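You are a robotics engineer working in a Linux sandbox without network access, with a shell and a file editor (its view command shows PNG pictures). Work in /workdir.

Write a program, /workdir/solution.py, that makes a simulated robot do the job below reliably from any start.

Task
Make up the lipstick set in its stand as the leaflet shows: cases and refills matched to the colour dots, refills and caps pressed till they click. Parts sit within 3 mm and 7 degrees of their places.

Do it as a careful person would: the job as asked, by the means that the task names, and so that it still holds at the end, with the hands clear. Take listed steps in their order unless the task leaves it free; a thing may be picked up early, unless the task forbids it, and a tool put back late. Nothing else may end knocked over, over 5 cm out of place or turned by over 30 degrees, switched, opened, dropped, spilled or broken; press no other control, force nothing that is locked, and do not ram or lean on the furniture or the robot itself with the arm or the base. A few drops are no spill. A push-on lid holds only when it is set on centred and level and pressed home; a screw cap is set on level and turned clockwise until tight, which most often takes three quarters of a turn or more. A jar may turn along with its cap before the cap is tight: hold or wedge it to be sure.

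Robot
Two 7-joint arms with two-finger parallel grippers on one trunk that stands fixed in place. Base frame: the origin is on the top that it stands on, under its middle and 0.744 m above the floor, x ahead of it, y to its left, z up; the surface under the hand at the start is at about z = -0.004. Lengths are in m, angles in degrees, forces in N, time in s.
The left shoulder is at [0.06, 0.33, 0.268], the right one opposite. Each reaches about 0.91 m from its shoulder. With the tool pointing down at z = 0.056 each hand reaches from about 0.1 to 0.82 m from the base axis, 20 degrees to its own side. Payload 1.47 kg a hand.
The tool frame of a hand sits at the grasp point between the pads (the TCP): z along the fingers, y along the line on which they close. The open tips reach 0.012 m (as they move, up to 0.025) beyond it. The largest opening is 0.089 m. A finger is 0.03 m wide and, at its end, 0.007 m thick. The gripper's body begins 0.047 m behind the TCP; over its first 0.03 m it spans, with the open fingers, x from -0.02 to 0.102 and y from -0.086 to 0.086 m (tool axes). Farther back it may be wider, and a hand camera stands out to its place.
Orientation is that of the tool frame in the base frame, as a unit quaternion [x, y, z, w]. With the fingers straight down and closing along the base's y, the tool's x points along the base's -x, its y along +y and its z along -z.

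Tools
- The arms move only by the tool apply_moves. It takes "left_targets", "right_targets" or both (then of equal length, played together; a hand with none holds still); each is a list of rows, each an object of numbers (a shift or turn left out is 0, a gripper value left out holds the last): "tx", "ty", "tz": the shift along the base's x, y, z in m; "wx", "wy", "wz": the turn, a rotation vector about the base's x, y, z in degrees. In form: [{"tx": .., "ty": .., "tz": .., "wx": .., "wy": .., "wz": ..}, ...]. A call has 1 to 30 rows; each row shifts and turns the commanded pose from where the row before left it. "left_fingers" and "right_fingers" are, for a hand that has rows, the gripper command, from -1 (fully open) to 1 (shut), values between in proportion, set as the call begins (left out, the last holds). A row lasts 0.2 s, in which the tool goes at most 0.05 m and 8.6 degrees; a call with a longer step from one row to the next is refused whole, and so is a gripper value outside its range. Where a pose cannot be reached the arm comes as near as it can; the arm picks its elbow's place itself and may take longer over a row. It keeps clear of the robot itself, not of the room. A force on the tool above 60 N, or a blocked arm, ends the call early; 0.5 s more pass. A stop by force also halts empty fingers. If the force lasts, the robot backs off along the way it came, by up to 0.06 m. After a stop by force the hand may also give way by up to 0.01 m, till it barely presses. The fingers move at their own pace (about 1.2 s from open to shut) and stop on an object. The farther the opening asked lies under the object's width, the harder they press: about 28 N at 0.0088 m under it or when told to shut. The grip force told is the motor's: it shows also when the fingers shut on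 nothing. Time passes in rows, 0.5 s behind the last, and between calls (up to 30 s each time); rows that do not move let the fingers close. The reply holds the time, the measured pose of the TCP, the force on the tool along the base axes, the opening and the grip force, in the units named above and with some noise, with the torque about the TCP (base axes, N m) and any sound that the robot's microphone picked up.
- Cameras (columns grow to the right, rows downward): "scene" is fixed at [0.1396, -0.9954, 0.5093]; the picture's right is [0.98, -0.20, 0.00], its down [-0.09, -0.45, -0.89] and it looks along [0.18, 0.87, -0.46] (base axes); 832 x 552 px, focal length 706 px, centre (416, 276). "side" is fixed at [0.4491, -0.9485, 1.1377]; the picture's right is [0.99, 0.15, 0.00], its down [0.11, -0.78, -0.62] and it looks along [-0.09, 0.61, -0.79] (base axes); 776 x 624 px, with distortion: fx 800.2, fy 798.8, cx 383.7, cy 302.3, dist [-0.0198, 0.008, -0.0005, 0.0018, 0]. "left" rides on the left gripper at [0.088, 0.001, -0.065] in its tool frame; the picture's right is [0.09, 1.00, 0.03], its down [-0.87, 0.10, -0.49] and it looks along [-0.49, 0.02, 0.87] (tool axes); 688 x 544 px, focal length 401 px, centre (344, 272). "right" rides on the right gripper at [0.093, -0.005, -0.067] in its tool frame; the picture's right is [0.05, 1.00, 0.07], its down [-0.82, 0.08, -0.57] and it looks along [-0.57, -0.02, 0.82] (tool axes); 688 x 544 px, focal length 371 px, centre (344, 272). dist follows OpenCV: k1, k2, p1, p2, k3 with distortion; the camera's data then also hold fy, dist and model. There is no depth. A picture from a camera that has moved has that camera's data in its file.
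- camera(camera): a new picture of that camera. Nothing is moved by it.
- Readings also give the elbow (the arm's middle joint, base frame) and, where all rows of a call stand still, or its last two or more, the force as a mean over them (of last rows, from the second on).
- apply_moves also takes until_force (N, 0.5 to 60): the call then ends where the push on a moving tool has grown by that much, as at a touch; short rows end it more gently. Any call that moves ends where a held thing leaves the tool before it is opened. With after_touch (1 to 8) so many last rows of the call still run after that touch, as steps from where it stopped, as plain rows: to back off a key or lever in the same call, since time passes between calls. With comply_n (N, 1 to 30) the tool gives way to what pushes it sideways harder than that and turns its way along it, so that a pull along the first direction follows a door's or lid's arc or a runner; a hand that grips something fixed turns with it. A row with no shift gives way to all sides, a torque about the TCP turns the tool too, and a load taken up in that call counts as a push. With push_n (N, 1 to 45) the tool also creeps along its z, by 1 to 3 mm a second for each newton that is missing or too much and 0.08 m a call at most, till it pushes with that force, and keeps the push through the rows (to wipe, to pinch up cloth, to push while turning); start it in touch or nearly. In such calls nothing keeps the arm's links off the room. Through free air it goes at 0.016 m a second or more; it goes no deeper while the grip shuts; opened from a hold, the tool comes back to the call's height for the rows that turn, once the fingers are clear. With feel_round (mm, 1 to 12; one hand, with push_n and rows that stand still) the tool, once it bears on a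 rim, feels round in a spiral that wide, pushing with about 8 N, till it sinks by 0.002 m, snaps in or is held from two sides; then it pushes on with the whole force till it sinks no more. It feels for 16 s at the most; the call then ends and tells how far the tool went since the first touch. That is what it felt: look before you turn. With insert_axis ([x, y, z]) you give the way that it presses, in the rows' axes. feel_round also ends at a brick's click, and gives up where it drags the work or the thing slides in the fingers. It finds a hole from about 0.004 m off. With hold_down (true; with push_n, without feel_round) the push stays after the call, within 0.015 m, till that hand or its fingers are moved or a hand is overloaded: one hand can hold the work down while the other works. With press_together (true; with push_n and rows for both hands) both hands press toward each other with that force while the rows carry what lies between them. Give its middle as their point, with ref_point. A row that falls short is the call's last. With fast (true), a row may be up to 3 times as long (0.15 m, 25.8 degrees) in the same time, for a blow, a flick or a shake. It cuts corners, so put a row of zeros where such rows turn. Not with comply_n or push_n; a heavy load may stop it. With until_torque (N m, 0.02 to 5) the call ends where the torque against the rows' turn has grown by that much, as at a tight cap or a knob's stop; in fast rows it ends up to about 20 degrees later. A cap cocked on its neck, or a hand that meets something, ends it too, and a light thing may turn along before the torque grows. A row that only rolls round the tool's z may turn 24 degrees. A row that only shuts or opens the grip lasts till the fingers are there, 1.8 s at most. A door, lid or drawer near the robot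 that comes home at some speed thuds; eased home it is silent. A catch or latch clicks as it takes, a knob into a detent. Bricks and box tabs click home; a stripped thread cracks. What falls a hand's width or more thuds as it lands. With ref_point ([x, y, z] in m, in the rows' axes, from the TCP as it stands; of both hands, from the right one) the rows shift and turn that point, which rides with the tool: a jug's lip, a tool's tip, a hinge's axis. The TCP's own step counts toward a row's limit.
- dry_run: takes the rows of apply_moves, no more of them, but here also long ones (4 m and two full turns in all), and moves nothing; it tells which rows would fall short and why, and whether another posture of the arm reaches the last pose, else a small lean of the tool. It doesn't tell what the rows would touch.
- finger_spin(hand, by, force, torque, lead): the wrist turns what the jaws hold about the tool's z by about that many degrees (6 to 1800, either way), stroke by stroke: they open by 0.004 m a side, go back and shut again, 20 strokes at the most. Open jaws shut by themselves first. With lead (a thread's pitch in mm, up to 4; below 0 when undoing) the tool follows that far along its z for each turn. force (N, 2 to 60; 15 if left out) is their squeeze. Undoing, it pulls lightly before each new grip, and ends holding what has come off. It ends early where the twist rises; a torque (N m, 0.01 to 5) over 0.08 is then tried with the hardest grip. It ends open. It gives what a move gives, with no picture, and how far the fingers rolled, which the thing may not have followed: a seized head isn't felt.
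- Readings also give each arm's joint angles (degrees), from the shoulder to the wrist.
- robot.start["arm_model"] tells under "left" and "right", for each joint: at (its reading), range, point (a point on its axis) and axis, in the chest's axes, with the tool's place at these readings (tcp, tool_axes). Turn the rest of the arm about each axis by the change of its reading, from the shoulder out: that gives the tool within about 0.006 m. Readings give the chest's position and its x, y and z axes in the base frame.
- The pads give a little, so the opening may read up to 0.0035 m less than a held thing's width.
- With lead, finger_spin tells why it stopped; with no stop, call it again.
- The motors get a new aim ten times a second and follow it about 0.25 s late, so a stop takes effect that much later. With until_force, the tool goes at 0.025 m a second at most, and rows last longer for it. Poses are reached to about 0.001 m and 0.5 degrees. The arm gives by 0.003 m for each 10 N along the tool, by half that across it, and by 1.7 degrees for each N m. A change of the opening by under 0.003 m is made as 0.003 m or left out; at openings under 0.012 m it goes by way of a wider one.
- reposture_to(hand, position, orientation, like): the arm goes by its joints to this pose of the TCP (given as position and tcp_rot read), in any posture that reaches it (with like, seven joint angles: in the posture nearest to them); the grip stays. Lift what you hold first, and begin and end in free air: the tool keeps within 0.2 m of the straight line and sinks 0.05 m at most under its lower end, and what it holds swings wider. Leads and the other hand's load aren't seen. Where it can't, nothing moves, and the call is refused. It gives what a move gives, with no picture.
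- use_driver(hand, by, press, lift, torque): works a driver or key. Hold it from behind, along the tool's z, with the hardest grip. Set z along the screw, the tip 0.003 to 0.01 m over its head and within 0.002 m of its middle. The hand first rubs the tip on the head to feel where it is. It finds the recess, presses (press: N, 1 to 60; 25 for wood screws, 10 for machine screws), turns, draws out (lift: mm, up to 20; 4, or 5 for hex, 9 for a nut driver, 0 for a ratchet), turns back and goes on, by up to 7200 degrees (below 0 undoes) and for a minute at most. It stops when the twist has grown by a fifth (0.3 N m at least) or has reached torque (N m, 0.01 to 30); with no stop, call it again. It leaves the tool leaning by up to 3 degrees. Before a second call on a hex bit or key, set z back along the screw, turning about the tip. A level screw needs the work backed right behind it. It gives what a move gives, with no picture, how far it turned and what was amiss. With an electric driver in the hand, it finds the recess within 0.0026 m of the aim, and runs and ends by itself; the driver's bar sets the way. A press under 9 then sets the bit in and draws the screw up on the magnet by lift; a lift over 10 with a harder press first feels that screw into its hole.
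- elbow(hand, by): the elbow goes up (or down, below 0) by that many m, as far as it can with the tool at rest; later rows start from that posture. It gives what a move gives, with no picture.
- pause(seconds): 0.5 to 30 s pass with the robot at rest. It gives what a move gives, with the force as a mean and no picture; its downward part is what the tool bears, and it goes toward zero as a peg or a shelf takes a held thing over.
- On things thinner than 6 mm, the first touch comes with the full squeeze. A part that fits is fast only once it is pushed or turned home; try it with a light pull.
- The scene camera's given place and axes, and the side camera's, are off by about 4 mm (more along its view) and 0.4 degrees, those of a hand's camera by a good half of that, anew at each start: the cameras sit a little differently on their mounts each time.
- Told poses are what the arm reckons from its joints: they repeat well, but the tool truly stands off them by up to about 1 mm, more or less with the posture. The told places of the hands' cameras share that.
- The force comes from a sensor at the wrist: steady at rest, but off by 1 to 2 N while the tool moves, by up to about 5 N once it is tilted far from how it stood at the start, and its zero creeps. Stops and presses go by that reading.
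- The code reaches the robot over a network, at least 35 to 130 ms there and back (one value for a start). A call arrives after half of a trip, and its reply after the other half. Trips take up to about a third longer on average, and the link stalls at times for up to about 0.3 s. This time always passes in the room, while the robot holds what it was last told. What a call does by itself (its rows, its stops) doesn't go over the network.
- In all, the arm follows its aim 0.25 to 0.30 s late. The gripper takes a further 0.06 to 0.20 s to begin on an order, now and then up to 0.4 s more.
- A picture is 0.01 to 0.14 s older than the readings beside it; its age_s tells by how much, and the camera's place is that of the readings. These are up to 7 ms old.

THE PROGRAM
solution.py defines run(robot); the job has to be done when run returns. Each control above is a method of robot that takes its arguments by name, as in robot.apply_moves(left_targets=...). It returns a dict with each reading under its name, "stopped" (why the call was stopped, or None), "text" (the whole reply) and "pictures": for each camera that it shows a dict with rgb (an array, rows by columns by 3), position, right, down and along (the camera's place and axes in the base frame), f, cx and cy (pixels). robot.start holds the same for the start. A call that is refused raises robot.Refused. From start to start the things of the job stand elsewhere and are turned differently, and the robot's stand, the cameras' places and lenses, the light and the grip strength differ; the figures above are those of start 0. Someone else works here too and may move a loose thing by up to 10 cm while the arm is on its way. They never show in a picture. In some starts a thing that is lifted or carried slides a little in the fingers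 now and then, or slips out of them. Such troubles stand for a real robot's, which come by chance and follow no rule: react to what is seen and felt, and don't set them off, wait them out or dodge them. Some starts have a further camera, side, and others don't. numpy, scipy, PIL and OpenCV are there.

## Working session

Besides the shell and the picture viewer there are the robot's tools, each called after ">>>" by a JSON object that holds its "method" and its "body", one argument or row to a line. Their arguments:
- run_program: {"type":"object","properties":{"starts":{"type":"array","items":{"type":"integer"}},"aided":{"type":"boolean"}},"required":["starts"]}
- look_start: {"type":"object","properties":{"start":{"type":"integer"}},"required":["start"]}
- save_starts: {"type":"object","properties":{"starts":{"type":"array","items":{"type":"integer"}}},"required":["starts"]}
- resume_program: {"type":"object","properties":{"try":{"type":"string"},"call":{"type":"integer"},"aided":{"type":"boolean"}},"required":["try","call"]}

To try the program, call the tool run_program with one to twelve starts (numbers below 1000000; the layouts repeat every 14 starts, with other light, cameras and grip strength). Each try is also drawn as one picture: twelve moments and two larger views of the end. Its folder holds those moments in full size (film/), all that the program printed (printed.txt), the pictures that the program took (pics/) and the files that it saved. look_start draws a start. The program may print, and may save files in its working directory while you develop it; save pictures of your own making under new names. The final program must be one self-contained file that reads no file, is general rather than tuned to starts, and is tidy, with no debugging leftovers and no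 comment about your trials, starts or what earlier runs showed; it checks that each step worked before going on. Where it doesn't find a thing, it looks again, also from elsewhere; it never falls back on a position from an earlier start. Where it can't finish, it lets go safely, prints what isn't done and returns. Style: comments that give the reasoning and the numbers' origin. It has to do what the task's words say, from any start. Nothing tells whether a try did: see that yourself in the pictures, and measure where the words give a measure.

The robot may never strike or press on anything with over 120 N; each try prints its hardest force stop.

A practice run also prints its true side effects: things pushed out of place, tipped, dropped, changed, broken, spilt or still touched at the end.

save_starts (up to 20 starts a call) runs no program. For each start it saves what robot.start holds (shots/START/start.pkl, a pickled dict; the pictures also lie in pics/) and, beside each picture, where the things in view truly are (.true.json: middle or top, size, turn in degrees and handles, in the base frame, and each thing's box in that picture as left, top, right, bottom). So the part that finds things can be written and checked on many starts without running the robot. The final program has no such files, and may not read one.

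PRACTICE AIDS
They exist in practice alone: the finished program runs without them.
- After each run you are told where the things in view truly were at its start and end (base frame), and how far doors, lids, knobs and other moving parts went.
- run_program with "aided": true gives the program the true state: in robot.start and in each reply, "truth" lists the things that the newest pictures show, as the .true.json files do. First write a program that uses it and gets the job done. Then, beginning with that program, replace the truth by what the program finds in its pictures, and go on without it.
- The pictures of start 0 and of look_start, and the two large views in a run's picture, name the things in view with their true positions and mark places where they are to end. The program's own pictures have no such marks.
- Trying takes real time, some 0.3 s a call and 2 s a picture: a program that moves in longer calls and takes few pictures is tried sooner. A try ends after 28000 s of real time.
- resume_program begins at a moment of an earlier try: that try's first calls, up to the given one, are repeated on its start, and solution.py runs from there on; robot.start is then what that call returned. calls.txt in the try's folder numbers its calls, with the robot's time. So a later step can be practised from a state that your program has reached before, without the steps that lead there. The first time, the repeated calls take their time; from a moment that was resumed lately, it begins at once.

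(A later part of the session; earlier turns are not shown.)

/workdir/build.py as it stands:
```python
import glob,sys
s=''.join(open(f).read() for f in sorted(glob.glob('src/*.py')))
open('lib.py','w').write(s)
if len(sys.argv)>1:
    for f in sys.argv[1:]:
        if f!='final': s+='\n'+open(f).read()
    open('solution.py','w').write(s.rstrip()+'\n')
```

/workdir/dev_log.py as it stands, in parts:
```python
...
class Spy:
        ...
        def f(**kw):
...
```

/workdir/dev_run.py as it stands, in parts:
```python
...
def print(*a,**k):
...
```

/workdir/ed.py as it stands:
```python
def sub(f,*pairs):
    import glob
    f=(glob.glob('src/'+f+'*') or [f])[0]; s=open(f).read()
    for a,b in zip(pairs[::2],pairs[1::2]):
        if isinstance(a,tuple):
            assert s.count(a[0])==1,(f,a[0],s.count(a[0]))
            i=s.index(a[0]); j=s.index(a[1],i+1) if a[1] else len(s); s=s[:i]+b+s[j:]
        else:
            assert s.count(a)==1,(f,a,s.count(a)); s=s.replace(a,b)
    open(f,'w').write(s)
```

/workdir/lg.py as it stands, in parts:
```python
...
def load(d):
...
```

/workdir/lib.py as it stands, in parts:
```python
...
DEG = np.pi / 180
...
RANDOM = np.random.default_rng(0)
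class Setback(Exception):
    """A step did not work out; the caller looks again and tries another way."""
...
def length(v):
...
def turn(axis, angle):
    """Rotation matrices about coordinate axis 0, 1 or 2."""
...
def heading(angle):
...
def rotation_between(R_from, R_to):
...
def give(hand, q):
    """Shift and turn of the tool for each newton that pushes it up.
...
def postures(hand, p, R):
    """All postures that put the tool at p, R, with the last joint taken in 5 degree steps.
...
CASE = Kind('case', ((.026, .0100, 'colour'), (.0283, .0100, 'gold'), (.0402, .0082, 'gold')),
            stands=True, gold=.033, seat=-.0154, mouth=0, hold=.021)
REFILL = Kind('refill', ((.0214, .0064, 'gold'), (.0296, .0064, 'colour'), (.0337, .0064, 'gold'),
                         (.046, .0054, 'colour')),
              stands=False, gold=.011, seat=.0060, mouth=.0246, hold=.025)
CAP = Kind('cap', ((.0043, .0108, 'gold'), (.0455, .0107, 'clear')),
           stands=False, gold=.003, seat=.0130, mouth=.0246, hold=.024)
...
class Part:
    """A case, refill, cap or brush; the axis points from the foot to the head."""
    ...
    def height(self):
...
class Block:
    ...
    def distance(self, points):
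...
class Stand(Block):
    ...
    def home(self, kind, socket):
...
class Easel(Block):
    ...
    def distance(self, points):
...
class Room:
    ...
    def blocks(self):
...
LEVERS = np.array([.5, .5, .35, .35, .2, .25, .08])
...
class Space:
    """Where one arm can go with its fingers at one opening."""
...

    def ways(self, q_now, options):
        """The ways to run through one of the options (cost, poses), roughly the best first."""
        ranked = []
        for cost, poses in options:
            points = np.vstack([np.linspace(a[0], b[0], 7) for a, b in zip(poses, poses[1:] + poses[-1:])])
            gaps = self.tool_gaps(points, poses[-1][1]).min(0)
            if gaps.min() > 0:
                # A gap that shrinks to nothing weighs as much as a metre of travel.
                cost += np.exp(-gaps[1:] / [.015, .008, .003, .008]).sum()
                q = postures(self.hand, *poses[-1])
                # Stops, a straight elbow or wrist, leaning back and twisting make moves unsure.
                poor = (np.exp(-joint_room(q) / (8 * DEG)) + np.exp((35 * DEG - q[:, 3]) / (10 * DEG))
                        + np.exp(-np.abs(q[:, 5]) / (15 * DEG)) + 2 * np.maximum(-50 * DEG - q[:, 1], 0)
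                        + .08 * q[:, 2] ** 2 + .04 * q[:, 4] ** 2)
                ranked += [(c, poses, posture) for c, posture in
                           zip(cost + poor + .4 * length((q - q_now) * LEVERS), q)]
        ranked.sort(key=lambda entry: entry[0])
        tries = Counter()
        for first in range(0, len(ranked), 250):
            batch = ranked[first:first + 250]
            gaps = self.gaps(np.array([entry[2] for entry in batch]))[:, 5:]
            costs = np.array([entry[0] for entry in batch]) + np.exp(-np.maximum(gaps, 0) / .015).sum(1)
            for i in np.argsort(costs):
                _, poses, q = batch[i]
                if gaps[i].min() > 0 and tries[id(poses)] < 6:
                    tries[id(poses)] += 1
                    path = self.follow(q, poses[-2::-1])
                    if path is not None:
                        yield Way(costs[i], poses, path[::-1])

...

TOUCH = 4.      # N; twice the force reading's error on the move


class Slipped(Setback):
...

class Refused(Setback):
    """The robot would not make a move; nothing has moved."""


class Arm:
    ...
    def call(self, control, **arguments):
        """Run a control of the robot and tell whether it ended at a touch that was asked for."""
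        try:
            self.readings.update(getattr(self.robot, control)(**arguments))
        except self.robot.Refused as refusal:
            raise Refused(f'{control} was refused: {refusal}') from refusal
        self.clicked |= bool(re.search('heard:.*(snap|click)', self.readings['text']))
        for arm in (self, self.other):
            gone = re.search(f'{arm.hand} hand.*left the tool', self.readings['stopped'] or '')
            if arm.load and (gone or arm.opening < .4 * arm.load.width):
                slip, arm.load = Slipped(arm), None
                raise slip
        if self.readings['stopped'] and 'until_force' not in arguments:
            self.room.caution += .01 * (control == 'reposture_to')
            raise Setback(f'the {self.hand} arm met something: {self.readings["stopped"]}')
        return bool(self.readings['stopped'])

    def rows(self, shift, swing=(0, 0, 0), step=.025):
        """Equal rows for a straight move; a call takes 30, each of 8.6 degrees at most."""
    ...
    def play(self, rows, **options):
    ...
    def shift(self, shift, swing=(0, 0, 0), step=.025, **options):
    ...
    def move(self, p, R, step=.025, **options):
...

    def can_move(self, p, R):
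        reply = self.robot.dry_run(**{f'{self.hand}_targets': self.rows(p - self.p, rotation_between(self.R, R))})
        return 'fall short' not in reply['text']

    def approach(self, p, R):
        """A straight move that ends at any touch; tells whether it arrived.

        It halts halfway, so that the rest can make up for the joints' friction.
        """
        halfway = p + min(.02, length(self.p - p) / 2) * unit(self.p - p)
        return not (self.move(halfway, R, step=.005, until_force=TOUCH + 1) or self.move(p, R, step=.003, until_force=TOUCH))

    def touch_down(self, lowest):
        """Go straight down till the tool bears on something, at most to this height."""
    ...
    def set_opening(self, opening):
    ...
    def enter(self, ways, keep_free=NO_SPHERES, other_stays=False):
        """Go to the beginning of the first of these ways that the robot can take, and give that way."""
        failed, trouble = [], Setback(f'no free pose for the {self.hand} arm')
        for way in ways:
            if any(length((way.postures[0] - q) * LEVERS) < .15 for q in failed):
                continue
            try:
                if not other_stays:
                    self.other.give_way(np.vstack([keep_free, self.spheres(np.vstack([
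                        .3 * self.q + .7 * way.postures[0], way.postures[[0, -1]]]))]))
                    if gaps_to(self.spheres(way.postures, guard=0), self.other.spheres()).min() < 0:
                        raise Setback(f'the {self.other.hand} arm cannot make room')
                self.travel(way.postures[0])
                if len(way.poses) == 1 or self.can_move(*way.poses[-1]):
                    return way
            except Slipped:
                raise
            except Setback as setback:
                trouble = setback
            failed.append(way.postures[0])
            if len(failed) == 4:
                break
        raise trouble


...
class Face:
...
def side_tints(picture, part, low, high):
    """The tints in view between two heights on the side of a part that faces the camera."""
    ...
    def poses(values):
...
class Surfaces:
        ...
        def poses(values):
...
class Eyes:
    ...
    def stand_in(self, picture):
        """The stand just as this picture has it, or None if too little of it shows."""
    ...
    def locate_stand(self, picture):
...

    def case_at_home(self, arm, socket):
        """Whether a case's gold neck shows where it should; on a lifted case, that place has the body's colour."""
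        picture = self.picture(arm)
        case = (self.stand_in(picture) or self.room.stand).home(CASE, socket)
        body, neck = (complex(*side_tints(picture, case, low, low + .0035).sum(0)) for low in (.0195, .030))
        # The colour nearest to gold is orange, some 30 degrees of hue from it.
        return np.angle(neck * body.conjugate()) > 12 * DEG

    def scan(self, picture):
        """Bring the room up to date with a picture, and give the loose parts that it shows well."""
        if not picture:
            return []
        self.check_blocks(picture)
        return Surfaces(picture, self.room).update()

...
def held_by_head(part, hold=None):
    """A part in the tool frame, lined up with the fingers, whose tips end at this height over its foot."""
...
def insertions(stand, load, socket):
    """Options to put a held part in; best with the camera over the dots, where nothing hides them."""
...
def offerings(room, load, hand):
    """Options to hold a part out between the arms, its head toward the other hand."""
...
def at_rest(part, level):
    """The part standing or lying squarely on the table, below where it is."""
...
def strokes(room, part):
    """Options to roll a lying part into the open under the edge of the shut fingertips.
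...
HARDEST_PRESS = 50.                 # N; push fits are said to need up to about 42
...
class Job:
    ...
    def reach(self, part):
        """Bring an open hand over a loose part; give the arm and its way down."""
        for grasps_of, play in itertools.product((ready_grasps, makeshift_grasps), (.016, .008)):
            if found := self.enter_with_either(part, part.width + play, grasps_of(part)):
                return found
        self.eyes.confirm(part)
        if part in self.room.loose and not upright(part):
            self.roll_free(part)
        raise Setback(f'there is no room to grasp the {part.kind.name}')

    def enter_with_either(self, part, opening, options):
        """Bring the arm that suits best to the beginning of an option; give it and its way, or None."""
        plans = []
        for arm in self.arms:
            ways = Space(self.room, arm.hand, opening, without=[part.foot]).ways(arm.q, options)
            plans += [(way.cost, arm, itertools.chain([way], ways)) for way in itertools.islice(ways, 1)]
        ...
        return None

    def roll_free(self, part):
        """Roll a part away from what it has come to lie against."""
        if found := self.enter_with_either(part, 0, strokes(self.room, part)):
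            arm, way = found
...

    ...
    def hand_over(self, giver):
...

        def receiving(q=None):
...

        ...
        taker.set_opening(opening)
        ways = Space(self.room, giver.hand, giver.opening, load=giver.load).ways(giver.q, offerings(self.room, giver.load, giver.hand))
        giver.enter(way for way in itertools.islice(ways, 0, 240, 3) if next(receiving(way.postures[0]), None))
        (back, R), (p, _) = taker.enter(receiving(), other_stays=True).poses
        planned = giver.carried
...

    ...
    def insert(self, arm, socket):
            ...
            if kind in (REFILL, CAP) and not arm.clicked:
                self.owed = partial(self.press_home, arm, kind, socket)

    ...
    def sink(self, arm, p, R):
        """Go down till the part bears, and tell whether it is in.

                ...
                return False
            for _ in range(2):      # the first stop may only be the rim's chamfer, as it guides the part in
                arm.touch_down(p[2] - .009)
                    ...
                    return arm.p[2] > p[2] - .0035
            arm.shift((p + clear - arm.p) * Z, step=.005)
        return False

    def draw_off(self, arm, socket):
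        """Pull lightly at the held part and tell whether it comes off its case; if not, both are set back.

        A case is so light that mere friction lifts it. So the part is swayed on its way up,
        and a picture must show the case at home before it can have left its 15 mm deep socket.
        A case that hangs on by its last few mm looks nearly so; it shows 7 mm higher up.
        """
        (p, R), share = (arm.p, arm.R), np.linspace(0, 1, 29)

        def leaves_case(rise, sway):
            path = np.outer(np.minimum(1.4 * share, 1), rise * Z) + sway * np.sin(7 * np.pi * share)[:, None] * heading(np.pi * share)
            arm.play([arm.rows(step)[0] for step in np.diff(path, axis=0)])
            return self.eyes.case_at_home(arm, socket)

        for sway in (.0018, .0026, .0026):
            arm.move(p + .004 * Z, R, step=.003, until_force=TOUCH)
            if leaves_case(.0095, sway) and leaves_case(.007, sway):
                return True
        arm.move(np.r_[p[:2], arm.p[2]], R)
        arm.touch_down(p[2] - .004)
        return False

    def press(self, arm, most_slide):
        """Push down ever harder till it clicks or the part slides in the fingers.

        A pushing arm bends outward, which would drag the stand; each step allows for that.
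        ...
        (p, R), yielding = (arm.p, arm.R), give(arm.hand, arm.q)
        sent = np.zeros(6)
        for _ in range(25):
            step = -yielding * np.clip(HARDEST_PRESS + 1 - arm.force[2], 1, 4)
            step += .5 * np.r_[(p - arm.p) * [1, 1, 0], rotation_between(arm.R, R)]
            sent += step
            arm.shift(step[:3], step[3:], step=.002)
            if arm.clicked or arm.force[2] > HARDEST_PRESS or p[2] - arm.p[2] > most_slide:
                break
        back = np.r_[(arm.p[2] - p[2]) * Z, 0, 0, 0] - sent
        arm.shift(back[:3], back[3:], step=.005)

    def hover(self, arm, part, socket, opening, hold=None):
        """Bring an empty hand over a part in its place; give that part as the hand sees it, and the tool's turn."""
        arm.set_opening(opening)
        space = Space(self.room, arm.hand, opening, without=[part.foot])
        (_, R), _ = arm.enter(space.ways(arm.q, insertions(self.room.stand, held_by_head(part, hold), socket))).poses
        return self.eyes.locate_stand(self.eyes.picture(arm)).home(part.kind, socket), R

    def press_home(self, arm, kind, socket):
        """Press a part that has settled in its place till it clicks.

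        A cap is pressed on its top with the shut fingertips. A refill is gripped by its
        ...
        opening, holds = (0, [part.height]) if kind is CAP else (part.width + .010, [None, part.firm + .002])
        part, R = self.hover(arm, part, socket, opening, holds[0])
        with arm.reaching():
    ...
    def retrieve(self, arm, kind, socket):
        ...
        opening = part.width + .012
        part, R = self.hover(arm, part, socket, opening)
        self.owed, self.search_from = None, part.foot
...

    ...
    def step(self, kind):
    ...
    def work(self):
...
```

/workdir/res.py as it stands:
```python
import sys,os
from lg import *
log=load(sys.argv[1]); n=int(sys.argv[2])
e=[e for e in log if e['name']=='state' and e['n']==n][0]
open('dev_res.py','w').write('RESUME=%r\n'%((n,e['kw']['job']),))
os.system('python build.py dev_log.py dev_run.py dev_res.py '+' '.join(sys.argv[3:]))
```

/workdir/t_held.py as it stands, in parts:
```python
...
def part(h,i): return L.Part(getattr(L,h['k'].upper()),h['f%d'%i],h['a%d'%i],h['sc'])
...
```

```bash
cd /workdir && python - <<'E'
import ed
ed.sub('c_','''    def ways(self, q_now, options):
        """The ways to run through one of the options (cost, poses), roughly the best first."""''','''    def ways(self, q_now, options, each=6):
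        """Up to so many ways to run through each of the options (cost, poses), roughly the best first."""''',"tries[id(poses)] < 6","tries[id(poses)] < each")
ed.sub('d_',("    def can_move(","    def approach("),'''    def dry_run(self, p, R):
        return self.robot.dry_run(**{f'{self.hand}_targets': self.rows(p - self.p, rotation_between(self.R, R))})['text']

''',("        failed, trouble = [], Setback(","            try:\n                if not other_stays"),'''        failed, barred, trouble = [], set(), Setback(f'no free pose for the {self.hand} arm')
        for way in ways:
            if id(way.poses) in barred or any(length((way.postures[0] - q) * LEVERS) < .15 for q in failed):
                continue
            # Near its own body the robot is warier than the model. Once it has said no, it is asked beforehand.
            if barred and OUT_OF_BOUNDS in self.dry_run(*way.poses[-1]):
                barred.add(id(way.poses))
                continue
''','''                if len(way.poses) == 1 or self.can_move(*way.poses[-1]):
                    return way
''','''                if len(way.poses) == 1 or 'fall short' not in (verdict := self.dry_run(*way.poses[-1])):
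                    return way
                if OUT_OF_BOUNDS in verdict and not barred:
                    barred.add(id(way.poses))
                    continue
''',"TOUCH = 4.      # N; twice the force reading's error on the move\n","TOUCH = 4.                          # N; twice the force reading's error on the move\nOUT_OF_BOUNDS = 'no clear posture'  # dry_run's words for a pose that cannot be had in any way\n")
ed.sub('g_',("    def case_at_home(","    def scan("),'''    def case_at_home(self, arm, socket):
        """Whether a case's colour gives way to its gold at the height where it should, within 3 mm."""
        picture = self.picture(arm)
        case = (self.stand_in(picture) or self.room.stand).home(CASE, socket)
        lifts = np.arange(-.002, .016, .0005)
        below, above = np.array([[complex(*side_tints(picture, case, edge + low, edge + high).sum(0))
                                  for edge in CASE.zones[0][0] + lifts] for low, high in ((-.003, -.0005), (.0005, .002))])
        steps = np.angle(above * below.conj())
        # The colour nearest to gold is orange, some 25 degrees of hue from it.
        return steps.max() > 12 * DEG and lifts[steps.argmax()] < .0032

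''')
ed.sub('i_',("        ways = Space(self.room, giver.hand","        (back, R), (p, _) = taker"),'''        space = Space(self.room, giver.hand, giver.opening, load=giver.load)
        ways = space.ways(giver.q, offerings(self.room, giver.load, giver.hand), each=1)
        pairs = ((way, reply) for way in itertools.islice(ways, self.strikes, 300, 3)
                 for reply in itertools.islice(receiving(way.postures[0]), 1))
        giver.enter(way for way, _ in sorted(itertools.islice(pairs, 16), key=lambda pair: pair[0].cost + pair[1].cost))
''',("        A case is so light that mere friction","    def press("),'''        A case is so light that mere friction lifts it. So the part is swayed on its way up,
        and a picture must show the case at home before it can have left its 15 mm deep socket,
        and again when the part is clear of it.
        """
        (p, R), share = (arm.p, arm.R), np.linspace(0, 1, 29)

        def leaves_case(rise):
            path = (np.outer(np.minimum(1.4 * share, 1), rise * Z)
                    + sway * np.sin(7 * np.pi * share)[:, None] * heading(np.pi * (share + 2 * RANDOM.random())))
            arm.play([arm.rows(step)[0] for step in np.diff(path, axis=0)])
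            return self.eyes.case_at_home(arm, socket)

        for sway in (.0018, .001, .0026, .0018):
            arm.move(p + .004 * Z, R, step=.003, until_force=TOUCH)
            if leaves_case(.0095) and leaves_case(.007):
                return True
            arm.move(np.r_[p[:2], arm.p[2]], R)
            if not self.lower(arm, p[2], .004):
                self.sink(arm, p, R)
        return False

''',("            for _ in range(2):      # the first stop","            arm.shift((p + clear"),'''            if self.lower(arm, p[2], .006 if kind in (REFILL, CAP) else .0035):
                return arm.p[2] > p[2] - .0035      # beside its case, a refill would go 6 mm too deep
''',"    def draw_off(",'''    @staticmethod
    def lower(arm, height, leeway):
        """Tell whether the tool gets down to about this height. A first stop may be a chamfer that guides the part."""
        for _ in range(2):
            arm.touch_down(height - .009)
            if arm.p[2] < height + leeway:
                return True
        return False

    def draw_off(''',("            arm.shift(step[:3], step[3:], step=.002)\n","            if arm.clicked or arm.force"),'''            if arm.shift(step[:3], step[3:], step=.002, until_force=HARDEST_PRESS):
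                return      # after a stop the robot takes the push back by itself
''',("    def hover(","    def press_home("),'''    def hover(self, arm, part, socket, opening, hold=None):
        """Bring an empty hand over a part in its place; give that part as the hand sees it, and the tool's turn."""
        arm.set_opening(opening)
        space = Space(self.room, arm.hand, opening, without=[part.foot])
        (_, R), _ = arm.enter(space.ways(arm.q, insertions(self.room.stand, held_by_head(part, hold), socket))).poses
        return self.eyes.locate_stand(self.eyes.picture(arm)).home(part.kind, socket), R

''')
E
python - <<'E'
from lg import *
import re
for run in glob.glob('runs/03[5-9]*')+glob.glob('runs/041*'):
    if not os.path.exists(run+'/log.pkl'): continue
    o=[];t=0
    for e in load(run):
        if e['tag']=='press_home' and e['name']=='apply_moves':
            h='left' if 'left_targets' in e['kw'] else 'right'; dz=sum(r.get('tz',0) for r in e['kw'][h+'_targets'])
            if -.005<dz<0 and 'until_force' not in e['kw']: t+=dz; F=e['st'][h+'_contact_force'][2]
            else:
                if t<-.024: o.append((round(-t*1000),round(F)))
                t=0
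    if o: print(run[5:],o[:3],end='; ')
E
```

```text
036_start12 [(27, 37), (31, 41), (26, 38)]; 039_start12 [(27, 38), (31, 41)]; 036_start8 [(24, 42), (28, 35)]; 035_start4 [(32, 51), (28, 39), (25, 38)]; 036_start6 [(27, 52)]; 039_start1 [(28, 34), (27, 36)]; 041_start10 [(33, 38), (29, 37)]; 041_start11 [(26, 33), (25, 40), (27, 39)]; 041_start5 [(25, 40)]; 041_start3 [(40, 3), (40, 3), (40, 4)]; 041_start7 [(24, 37), (32, 39), (34, 41)]; 
```

```bash
cd /workdir && python - <<'E'
import ed
ed.sub('d_','''class Refused(Setback):''','''class Stopped(Setback):
    """A move ended early where no touch was expected."""


class Refused(Setback):''',"raise Setback(f'the {self.hand} arm met something","raise Stopped(f'the {self.hand} arm met something")
ed.sub('i_',("        sent = np.zeros(6)\n","    def press_home("),'''        sent = np.zeros(6)
        with suppress(Stopped):     # then the robot takes the push back by itself
            for _ in range(25):
                step = -yielding * np.clip(HARDEST_PRESS + 1 - arm.force[2], 1, 4)
                step += .5 * np.r_[(p - arm.p) * [1, 1, 0], rotation_between(arm.R, R)]
                sent += step
                arm.shift(step[:3], step[3:], step=.002)
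                if arm.clicked or arm.force[2] > HARDEST_PRESS or p[2] - arm.p[2] > most_slide:
                    break
            back = np.r_[(arm.p[2] - p[2]) * Z, 0, 0, 0] - sent
            arm.shift(back[:3], back[3:], step=.005)

    def hover(self, first, part, socket, opening, hold=None):
        """Bring this hand, or else the other, over a part in its place; give the arm, the part as it sees it, and the tool's turn."""
        options = insertions(self.room.stand, held_by_head(part, hold), socket)
        for arm in (first, first.other):
            if found := self.enter_with([arm], part, opening, options):
                return arm, self.eyes.locate_stand(self.eyes.picture(arm)).home(part.kind, socket), found[1].poses[0][1]
        raise Setback(f'no hand gets to the {part.kind.name} in the stand')

''',"part, R = self.hover(arm, part, socket, opening, holds[0])","arm, part, R = self.hover(arm, part, socket, opening, holds[0])\n        arm.clicked = False",
"        part, R = self.hover(arm, part, socket, opening)","        arm, part, R = self.hover(arm, part, socket, opening)",
"self.enter_with_either(part, part.width","self.enter_with(self.arms, part, part.width","self.enter_with_either(part, 0","self.enter_with(self.arms, part, 0",
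'''    def enter_with_either(self, part, opening, options):
        """Bring the arm that suits best to the beginning of an option; give it and its way, or None."""
        plans = []
        for arm in self.arms:''','''    def enter_with(self, arms, part, opening, options):
        """Bring the arm that suits best to the beginning of an option; give it and its way, or None."""
        plans = []
        for arm in arms:''',
'''                self.owed = partial(self.press_home, arm, kind, socket)''','''                # The robot counts an arm as blocked once it has given by 36 mm, as an outstretched one would.
                too_soft = kind is CAP and give(arm.hand, arm.q)[2] * HARDEST_PRESS > .036
                self.owed = partial(self.press_home, arm.other if too_soft else arm, kind, socket)''')
E
python build.py; cat > x_r.py <<'E'
def resumed(job):
    job.work()
E
python res.py 041_start10 665
```

```text
(no output)
```

>>> {"method": "resume_program", "body": {
  "try": "041_start10",
  "call": 665,
  "aided": true
}}

```text
start 10: the program ran to its end; ended at 1733 s after 409 calls; force stops 0; side effects: none; picture: runs/042_start10/film.png
truly, at the start (base frame, m): lipstick case middle [0.143, 0.009, 0.014], turned -179.0 degrees; lipstick case middle [0.222, 0.009, 0.014], turned 38.0 degrees; lipstick case middle [0.337, 0.243, 0.014], turned 125.0 degrees; lipstick case middle [0.189, -0.035, 0.014], turned -5.0 degrees; lip brush middle [0.234, -0.536, 0.046], turned 33.0 degrees; lipstick refill middle [0.115, -0.187, 0.0], turned -41.0 degrees; clear lipstick cap middle [0.092, 0.195, 0.005], turned 3.0 degrees; clear lipstick cap middle [0.267, 0.193, 0.005], turned 99.0 degrees; lipstick refill middle [0.43, -0.018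, 0.0], turned -114.0 degrees; clear lipstick cap middle [0.33, 0.032, 0.005], turned 107.0 degrees; clear lipstick cap middle [0.21, 0.068, 0.005], turned 28.0 degrees; lipstick leaflet middle [0.588, -0.204, 0.121], turned -101.0 degrees; lipstick stand middle [0.31, -0.193, 0.007], turned -110.0 degrees; refill holder middle [0.268, -0.457, 0.002], turned -113.0 degrees
truly, at the end (base frame, m): lipstick case middle [0.347, -0.114, 0.024], turned -49.0 degrees; lipstick case middle [0.332, -0.156, 0.024], turned 168.0 degrees; lipstick case middle [0.318, -0.197, 0.024], turned -75.0 degrees; lipstick case middle [0.303, -0.24, 0.024], turned -71.0 degrees; lip brush middle [0.288, -0.281, 0.051], turned 74.0 degrees; lipstick refill middle [0.347, -0.114, 0.049], turned 66.0 degrees; clear lipstick cap middle [0.347, -0.114, 0.057], turned -170.0 degrees; lipstick refill middle [0.332, -0.156, 0.049], turned -170.0 degrees; clear lipstick cap middle [0.301, 0.03, 0.017], turned -164.0 degrees; lipstick refill middle [0.317, -0.197, 0.05], turned -127.0 degrees; clear lipstick cap middle [0.318, -0.197, 0.057], turned 40.0 degrees; lipstick refill middle [0.303, -0.24, 0.049], turned 59.0 degrees; clear lipstick cap middle [0.303, -0.24, 0.057], turned 107.0 degrees; lipstick leaflet middle [0.588, -0.204, 0.121], turned -101.0 degrees; lipstick stand middle [0.31, -0.193, 0.007], turned -110.0 degrees; refill holder middle [0.268, -0.457, 0.002], turned -113.0 degrees
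781 Setback: the cap did not click.
833 Setback: the cap did not click.
886 Setback: the cap did not click.
946 Setback: the fingers missed the cap.
952 Setback: the cap has shifted in the fingers.
1066 The set is complete.
1066 end cpu 57 calls 1066
```

```bash
cd /workdir && ./ov 042_start10 120; python tr.py 042_start10 660 1070 cap | cut -c1-120 | awk '{printf "%s; ", $0}' | sed 's/clear cap//g; s/  */ /g'
```

```text
[666-673] gather cap [[0.249, 0.255, 0.0, 0.0], [0.091, 0.196, 0.0, 0.0]] 7s
[674-681] take cap [0.2489 0.2544 0.0042] right 1s
[714-716] sink True dz 0.3 aside [-0.6 -0.5] 0s
[717-721] draw_off left True 0s
[734-736] sink True dz 0.3 aside [-0.3 -0.5] 0s
[737-741] draw_off left True 0s
[754-756] sink True dz 0.3 aside [-0.5 0.3] 0s
[759-781] press_home left EXC 0s
781 Setback: the cap did not click.
[789-793] draw_off left True 0s
[782-794] retrieve left None 1s
[807-809] sink True dz 0.6 aside [-0.8 0.3] 0s
[812-833] press_home left EXC 0s
833 Setback: the cap did not click.
[842-846] draw_off left True 0s
[834-847] retrieve left None 1s
[860-862] sink True dz 0.4 aside [-0.8 -0.5] 0s
[865-886] press_home left EXC 0s
886 Setback: the cap did not click.
[895-899] draw_off left True 0s
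[887-900] retrieve left None 1s
[901-906] put_down left None 0s
[910-919] gather cap [[0.266, 0.011, 0.0, 0.0], [0.091, 0.197, 0.0, 0.0]] 10s
[920-928] take cap [0.2668 0.0098 0.0042] right 1s
[929-946] hand_over right EXC 3s
946 Setback: the fingers missed the cap.
[947-952] hand_over right EXC 2s
952 Setback: the cap has shifted in the fingers.
[953-961] put_down right None 0s
[962-972] gather cap [[0.091, 0.196, 0.0, 0.0], [0.301, 0.029, 0.0, 0.0]] 6s
[973-987] take cap [0.0919 0.1948 0.0042] left 2s
[1022-1024] sink True dz 1.3 aside [0.5 0.4] 0s
1042 r F [0.1, -0.5, 34.3] w 0.0 ['heard: snap']
[1045-1053] take brush [ 0.2341 -0.5355 0.0448] right 1s
[1060-1062] sink True dz -0.2 aside [-0. 0.3] 0s
689 [350 66 120] t45; 706 [ 347 -114 118] t0; 719 [ 347 -114 70] t0; 721 [ 347 -114 77] t0; 726 [ 347 -113 121] t0; 763 [ 346 -114 56] t0; 799 [ 347 -115 120] t0; 899 [ 346 -116 78] t1; 909 [275 1 17] t0; 939 [350 49 121] t45; 966 [301 30 17] t0; 998 [395 -34 121] t45; 1014 [ 347 -117 122] t1; 1030 [ 347 -113 58] t0; 
```

```bash
cd /workdir && python - <<'E'
import ed
ed.sub('f2_',"trust = (1.15 if part in room.loose else 1) * (.78 if part.odd else 1)","trust = 1.15 if part in room.loose else .78 if part.odd else 1")
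E
cat > x_r.py <<'E'
def resumed(job):
    room=job.room; rg=np.random.default_rng(3); out=[]
    tests=[(CAP,.042,.241,85),(REFILL,.038,-.206,10)]
    while len(tests)<16:
        kind=(CAP,REFILL,CASE)[len(tests)%3]; c=[(.06,.33),(.06,-.33),(.06,.33),(.06,-.33),(0,0)][len(tests)%5]
        a=rg.uniform(-2,2); r=rg.uniform(.075,.11); P=np.r_[c+r*heading(a)[:2],0]; yaw=rg.uniform(0,360)
        ends=[P+s*.023*heading(yaw*DEG)*(kind is not CASE) for s in(-1,0,1)]
        if min(length(e[:2]-c) for e in ends)>.072 and all(length(p.middle-P)>.05 for p in room.loose) and all(b.distance(P)>.04 for b in room.blocks()): tests.append((kind,P[0],P[1],yaw))
    for kind,x,y,yaw in tests:
        P=Part(kind,np.zeros(3),Z if kind is CASE else heading(yaw*DEG),room.scale); P.foot=np.array([x,y,0])-P.axis*P.height/2; P=at_rest(P,room.level)
        room.loose.append(P); n0=SPY.n; res='NONE'; t=_time.process_time()
        for g,play in itertools.product((ready_grasps,makeshift_grasps),(.016,.008)):
            if f:=job.enter_with(job.arms,P,P.width+play,g(P)):
                res=f'{f[0].hand} {g.__name__[:4]} {play} lean {np.arccos(-f[1].poses[0][1][2,2])/DEG:.0f}'; break
        else:
            if kind is not CASE: res+=' roll %s'%bool(job.enter_with(job.arms,P,0,strokes(room,P)))
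        room.loose.remove(P)
        print(kind.name,round(x,3),round(y,3),round(yaw),res,SPY.n-n0,f'{_time.process_time()-t:.0f}s')
E
grep STATE runs/039_start6/log.txt | head -1; python res.py 039_start6 $(grep STATE runs/039_start6/log.txt | head -1 | cut -d' ' -f2) x_r.py
```

```text
STATE 30 step
```

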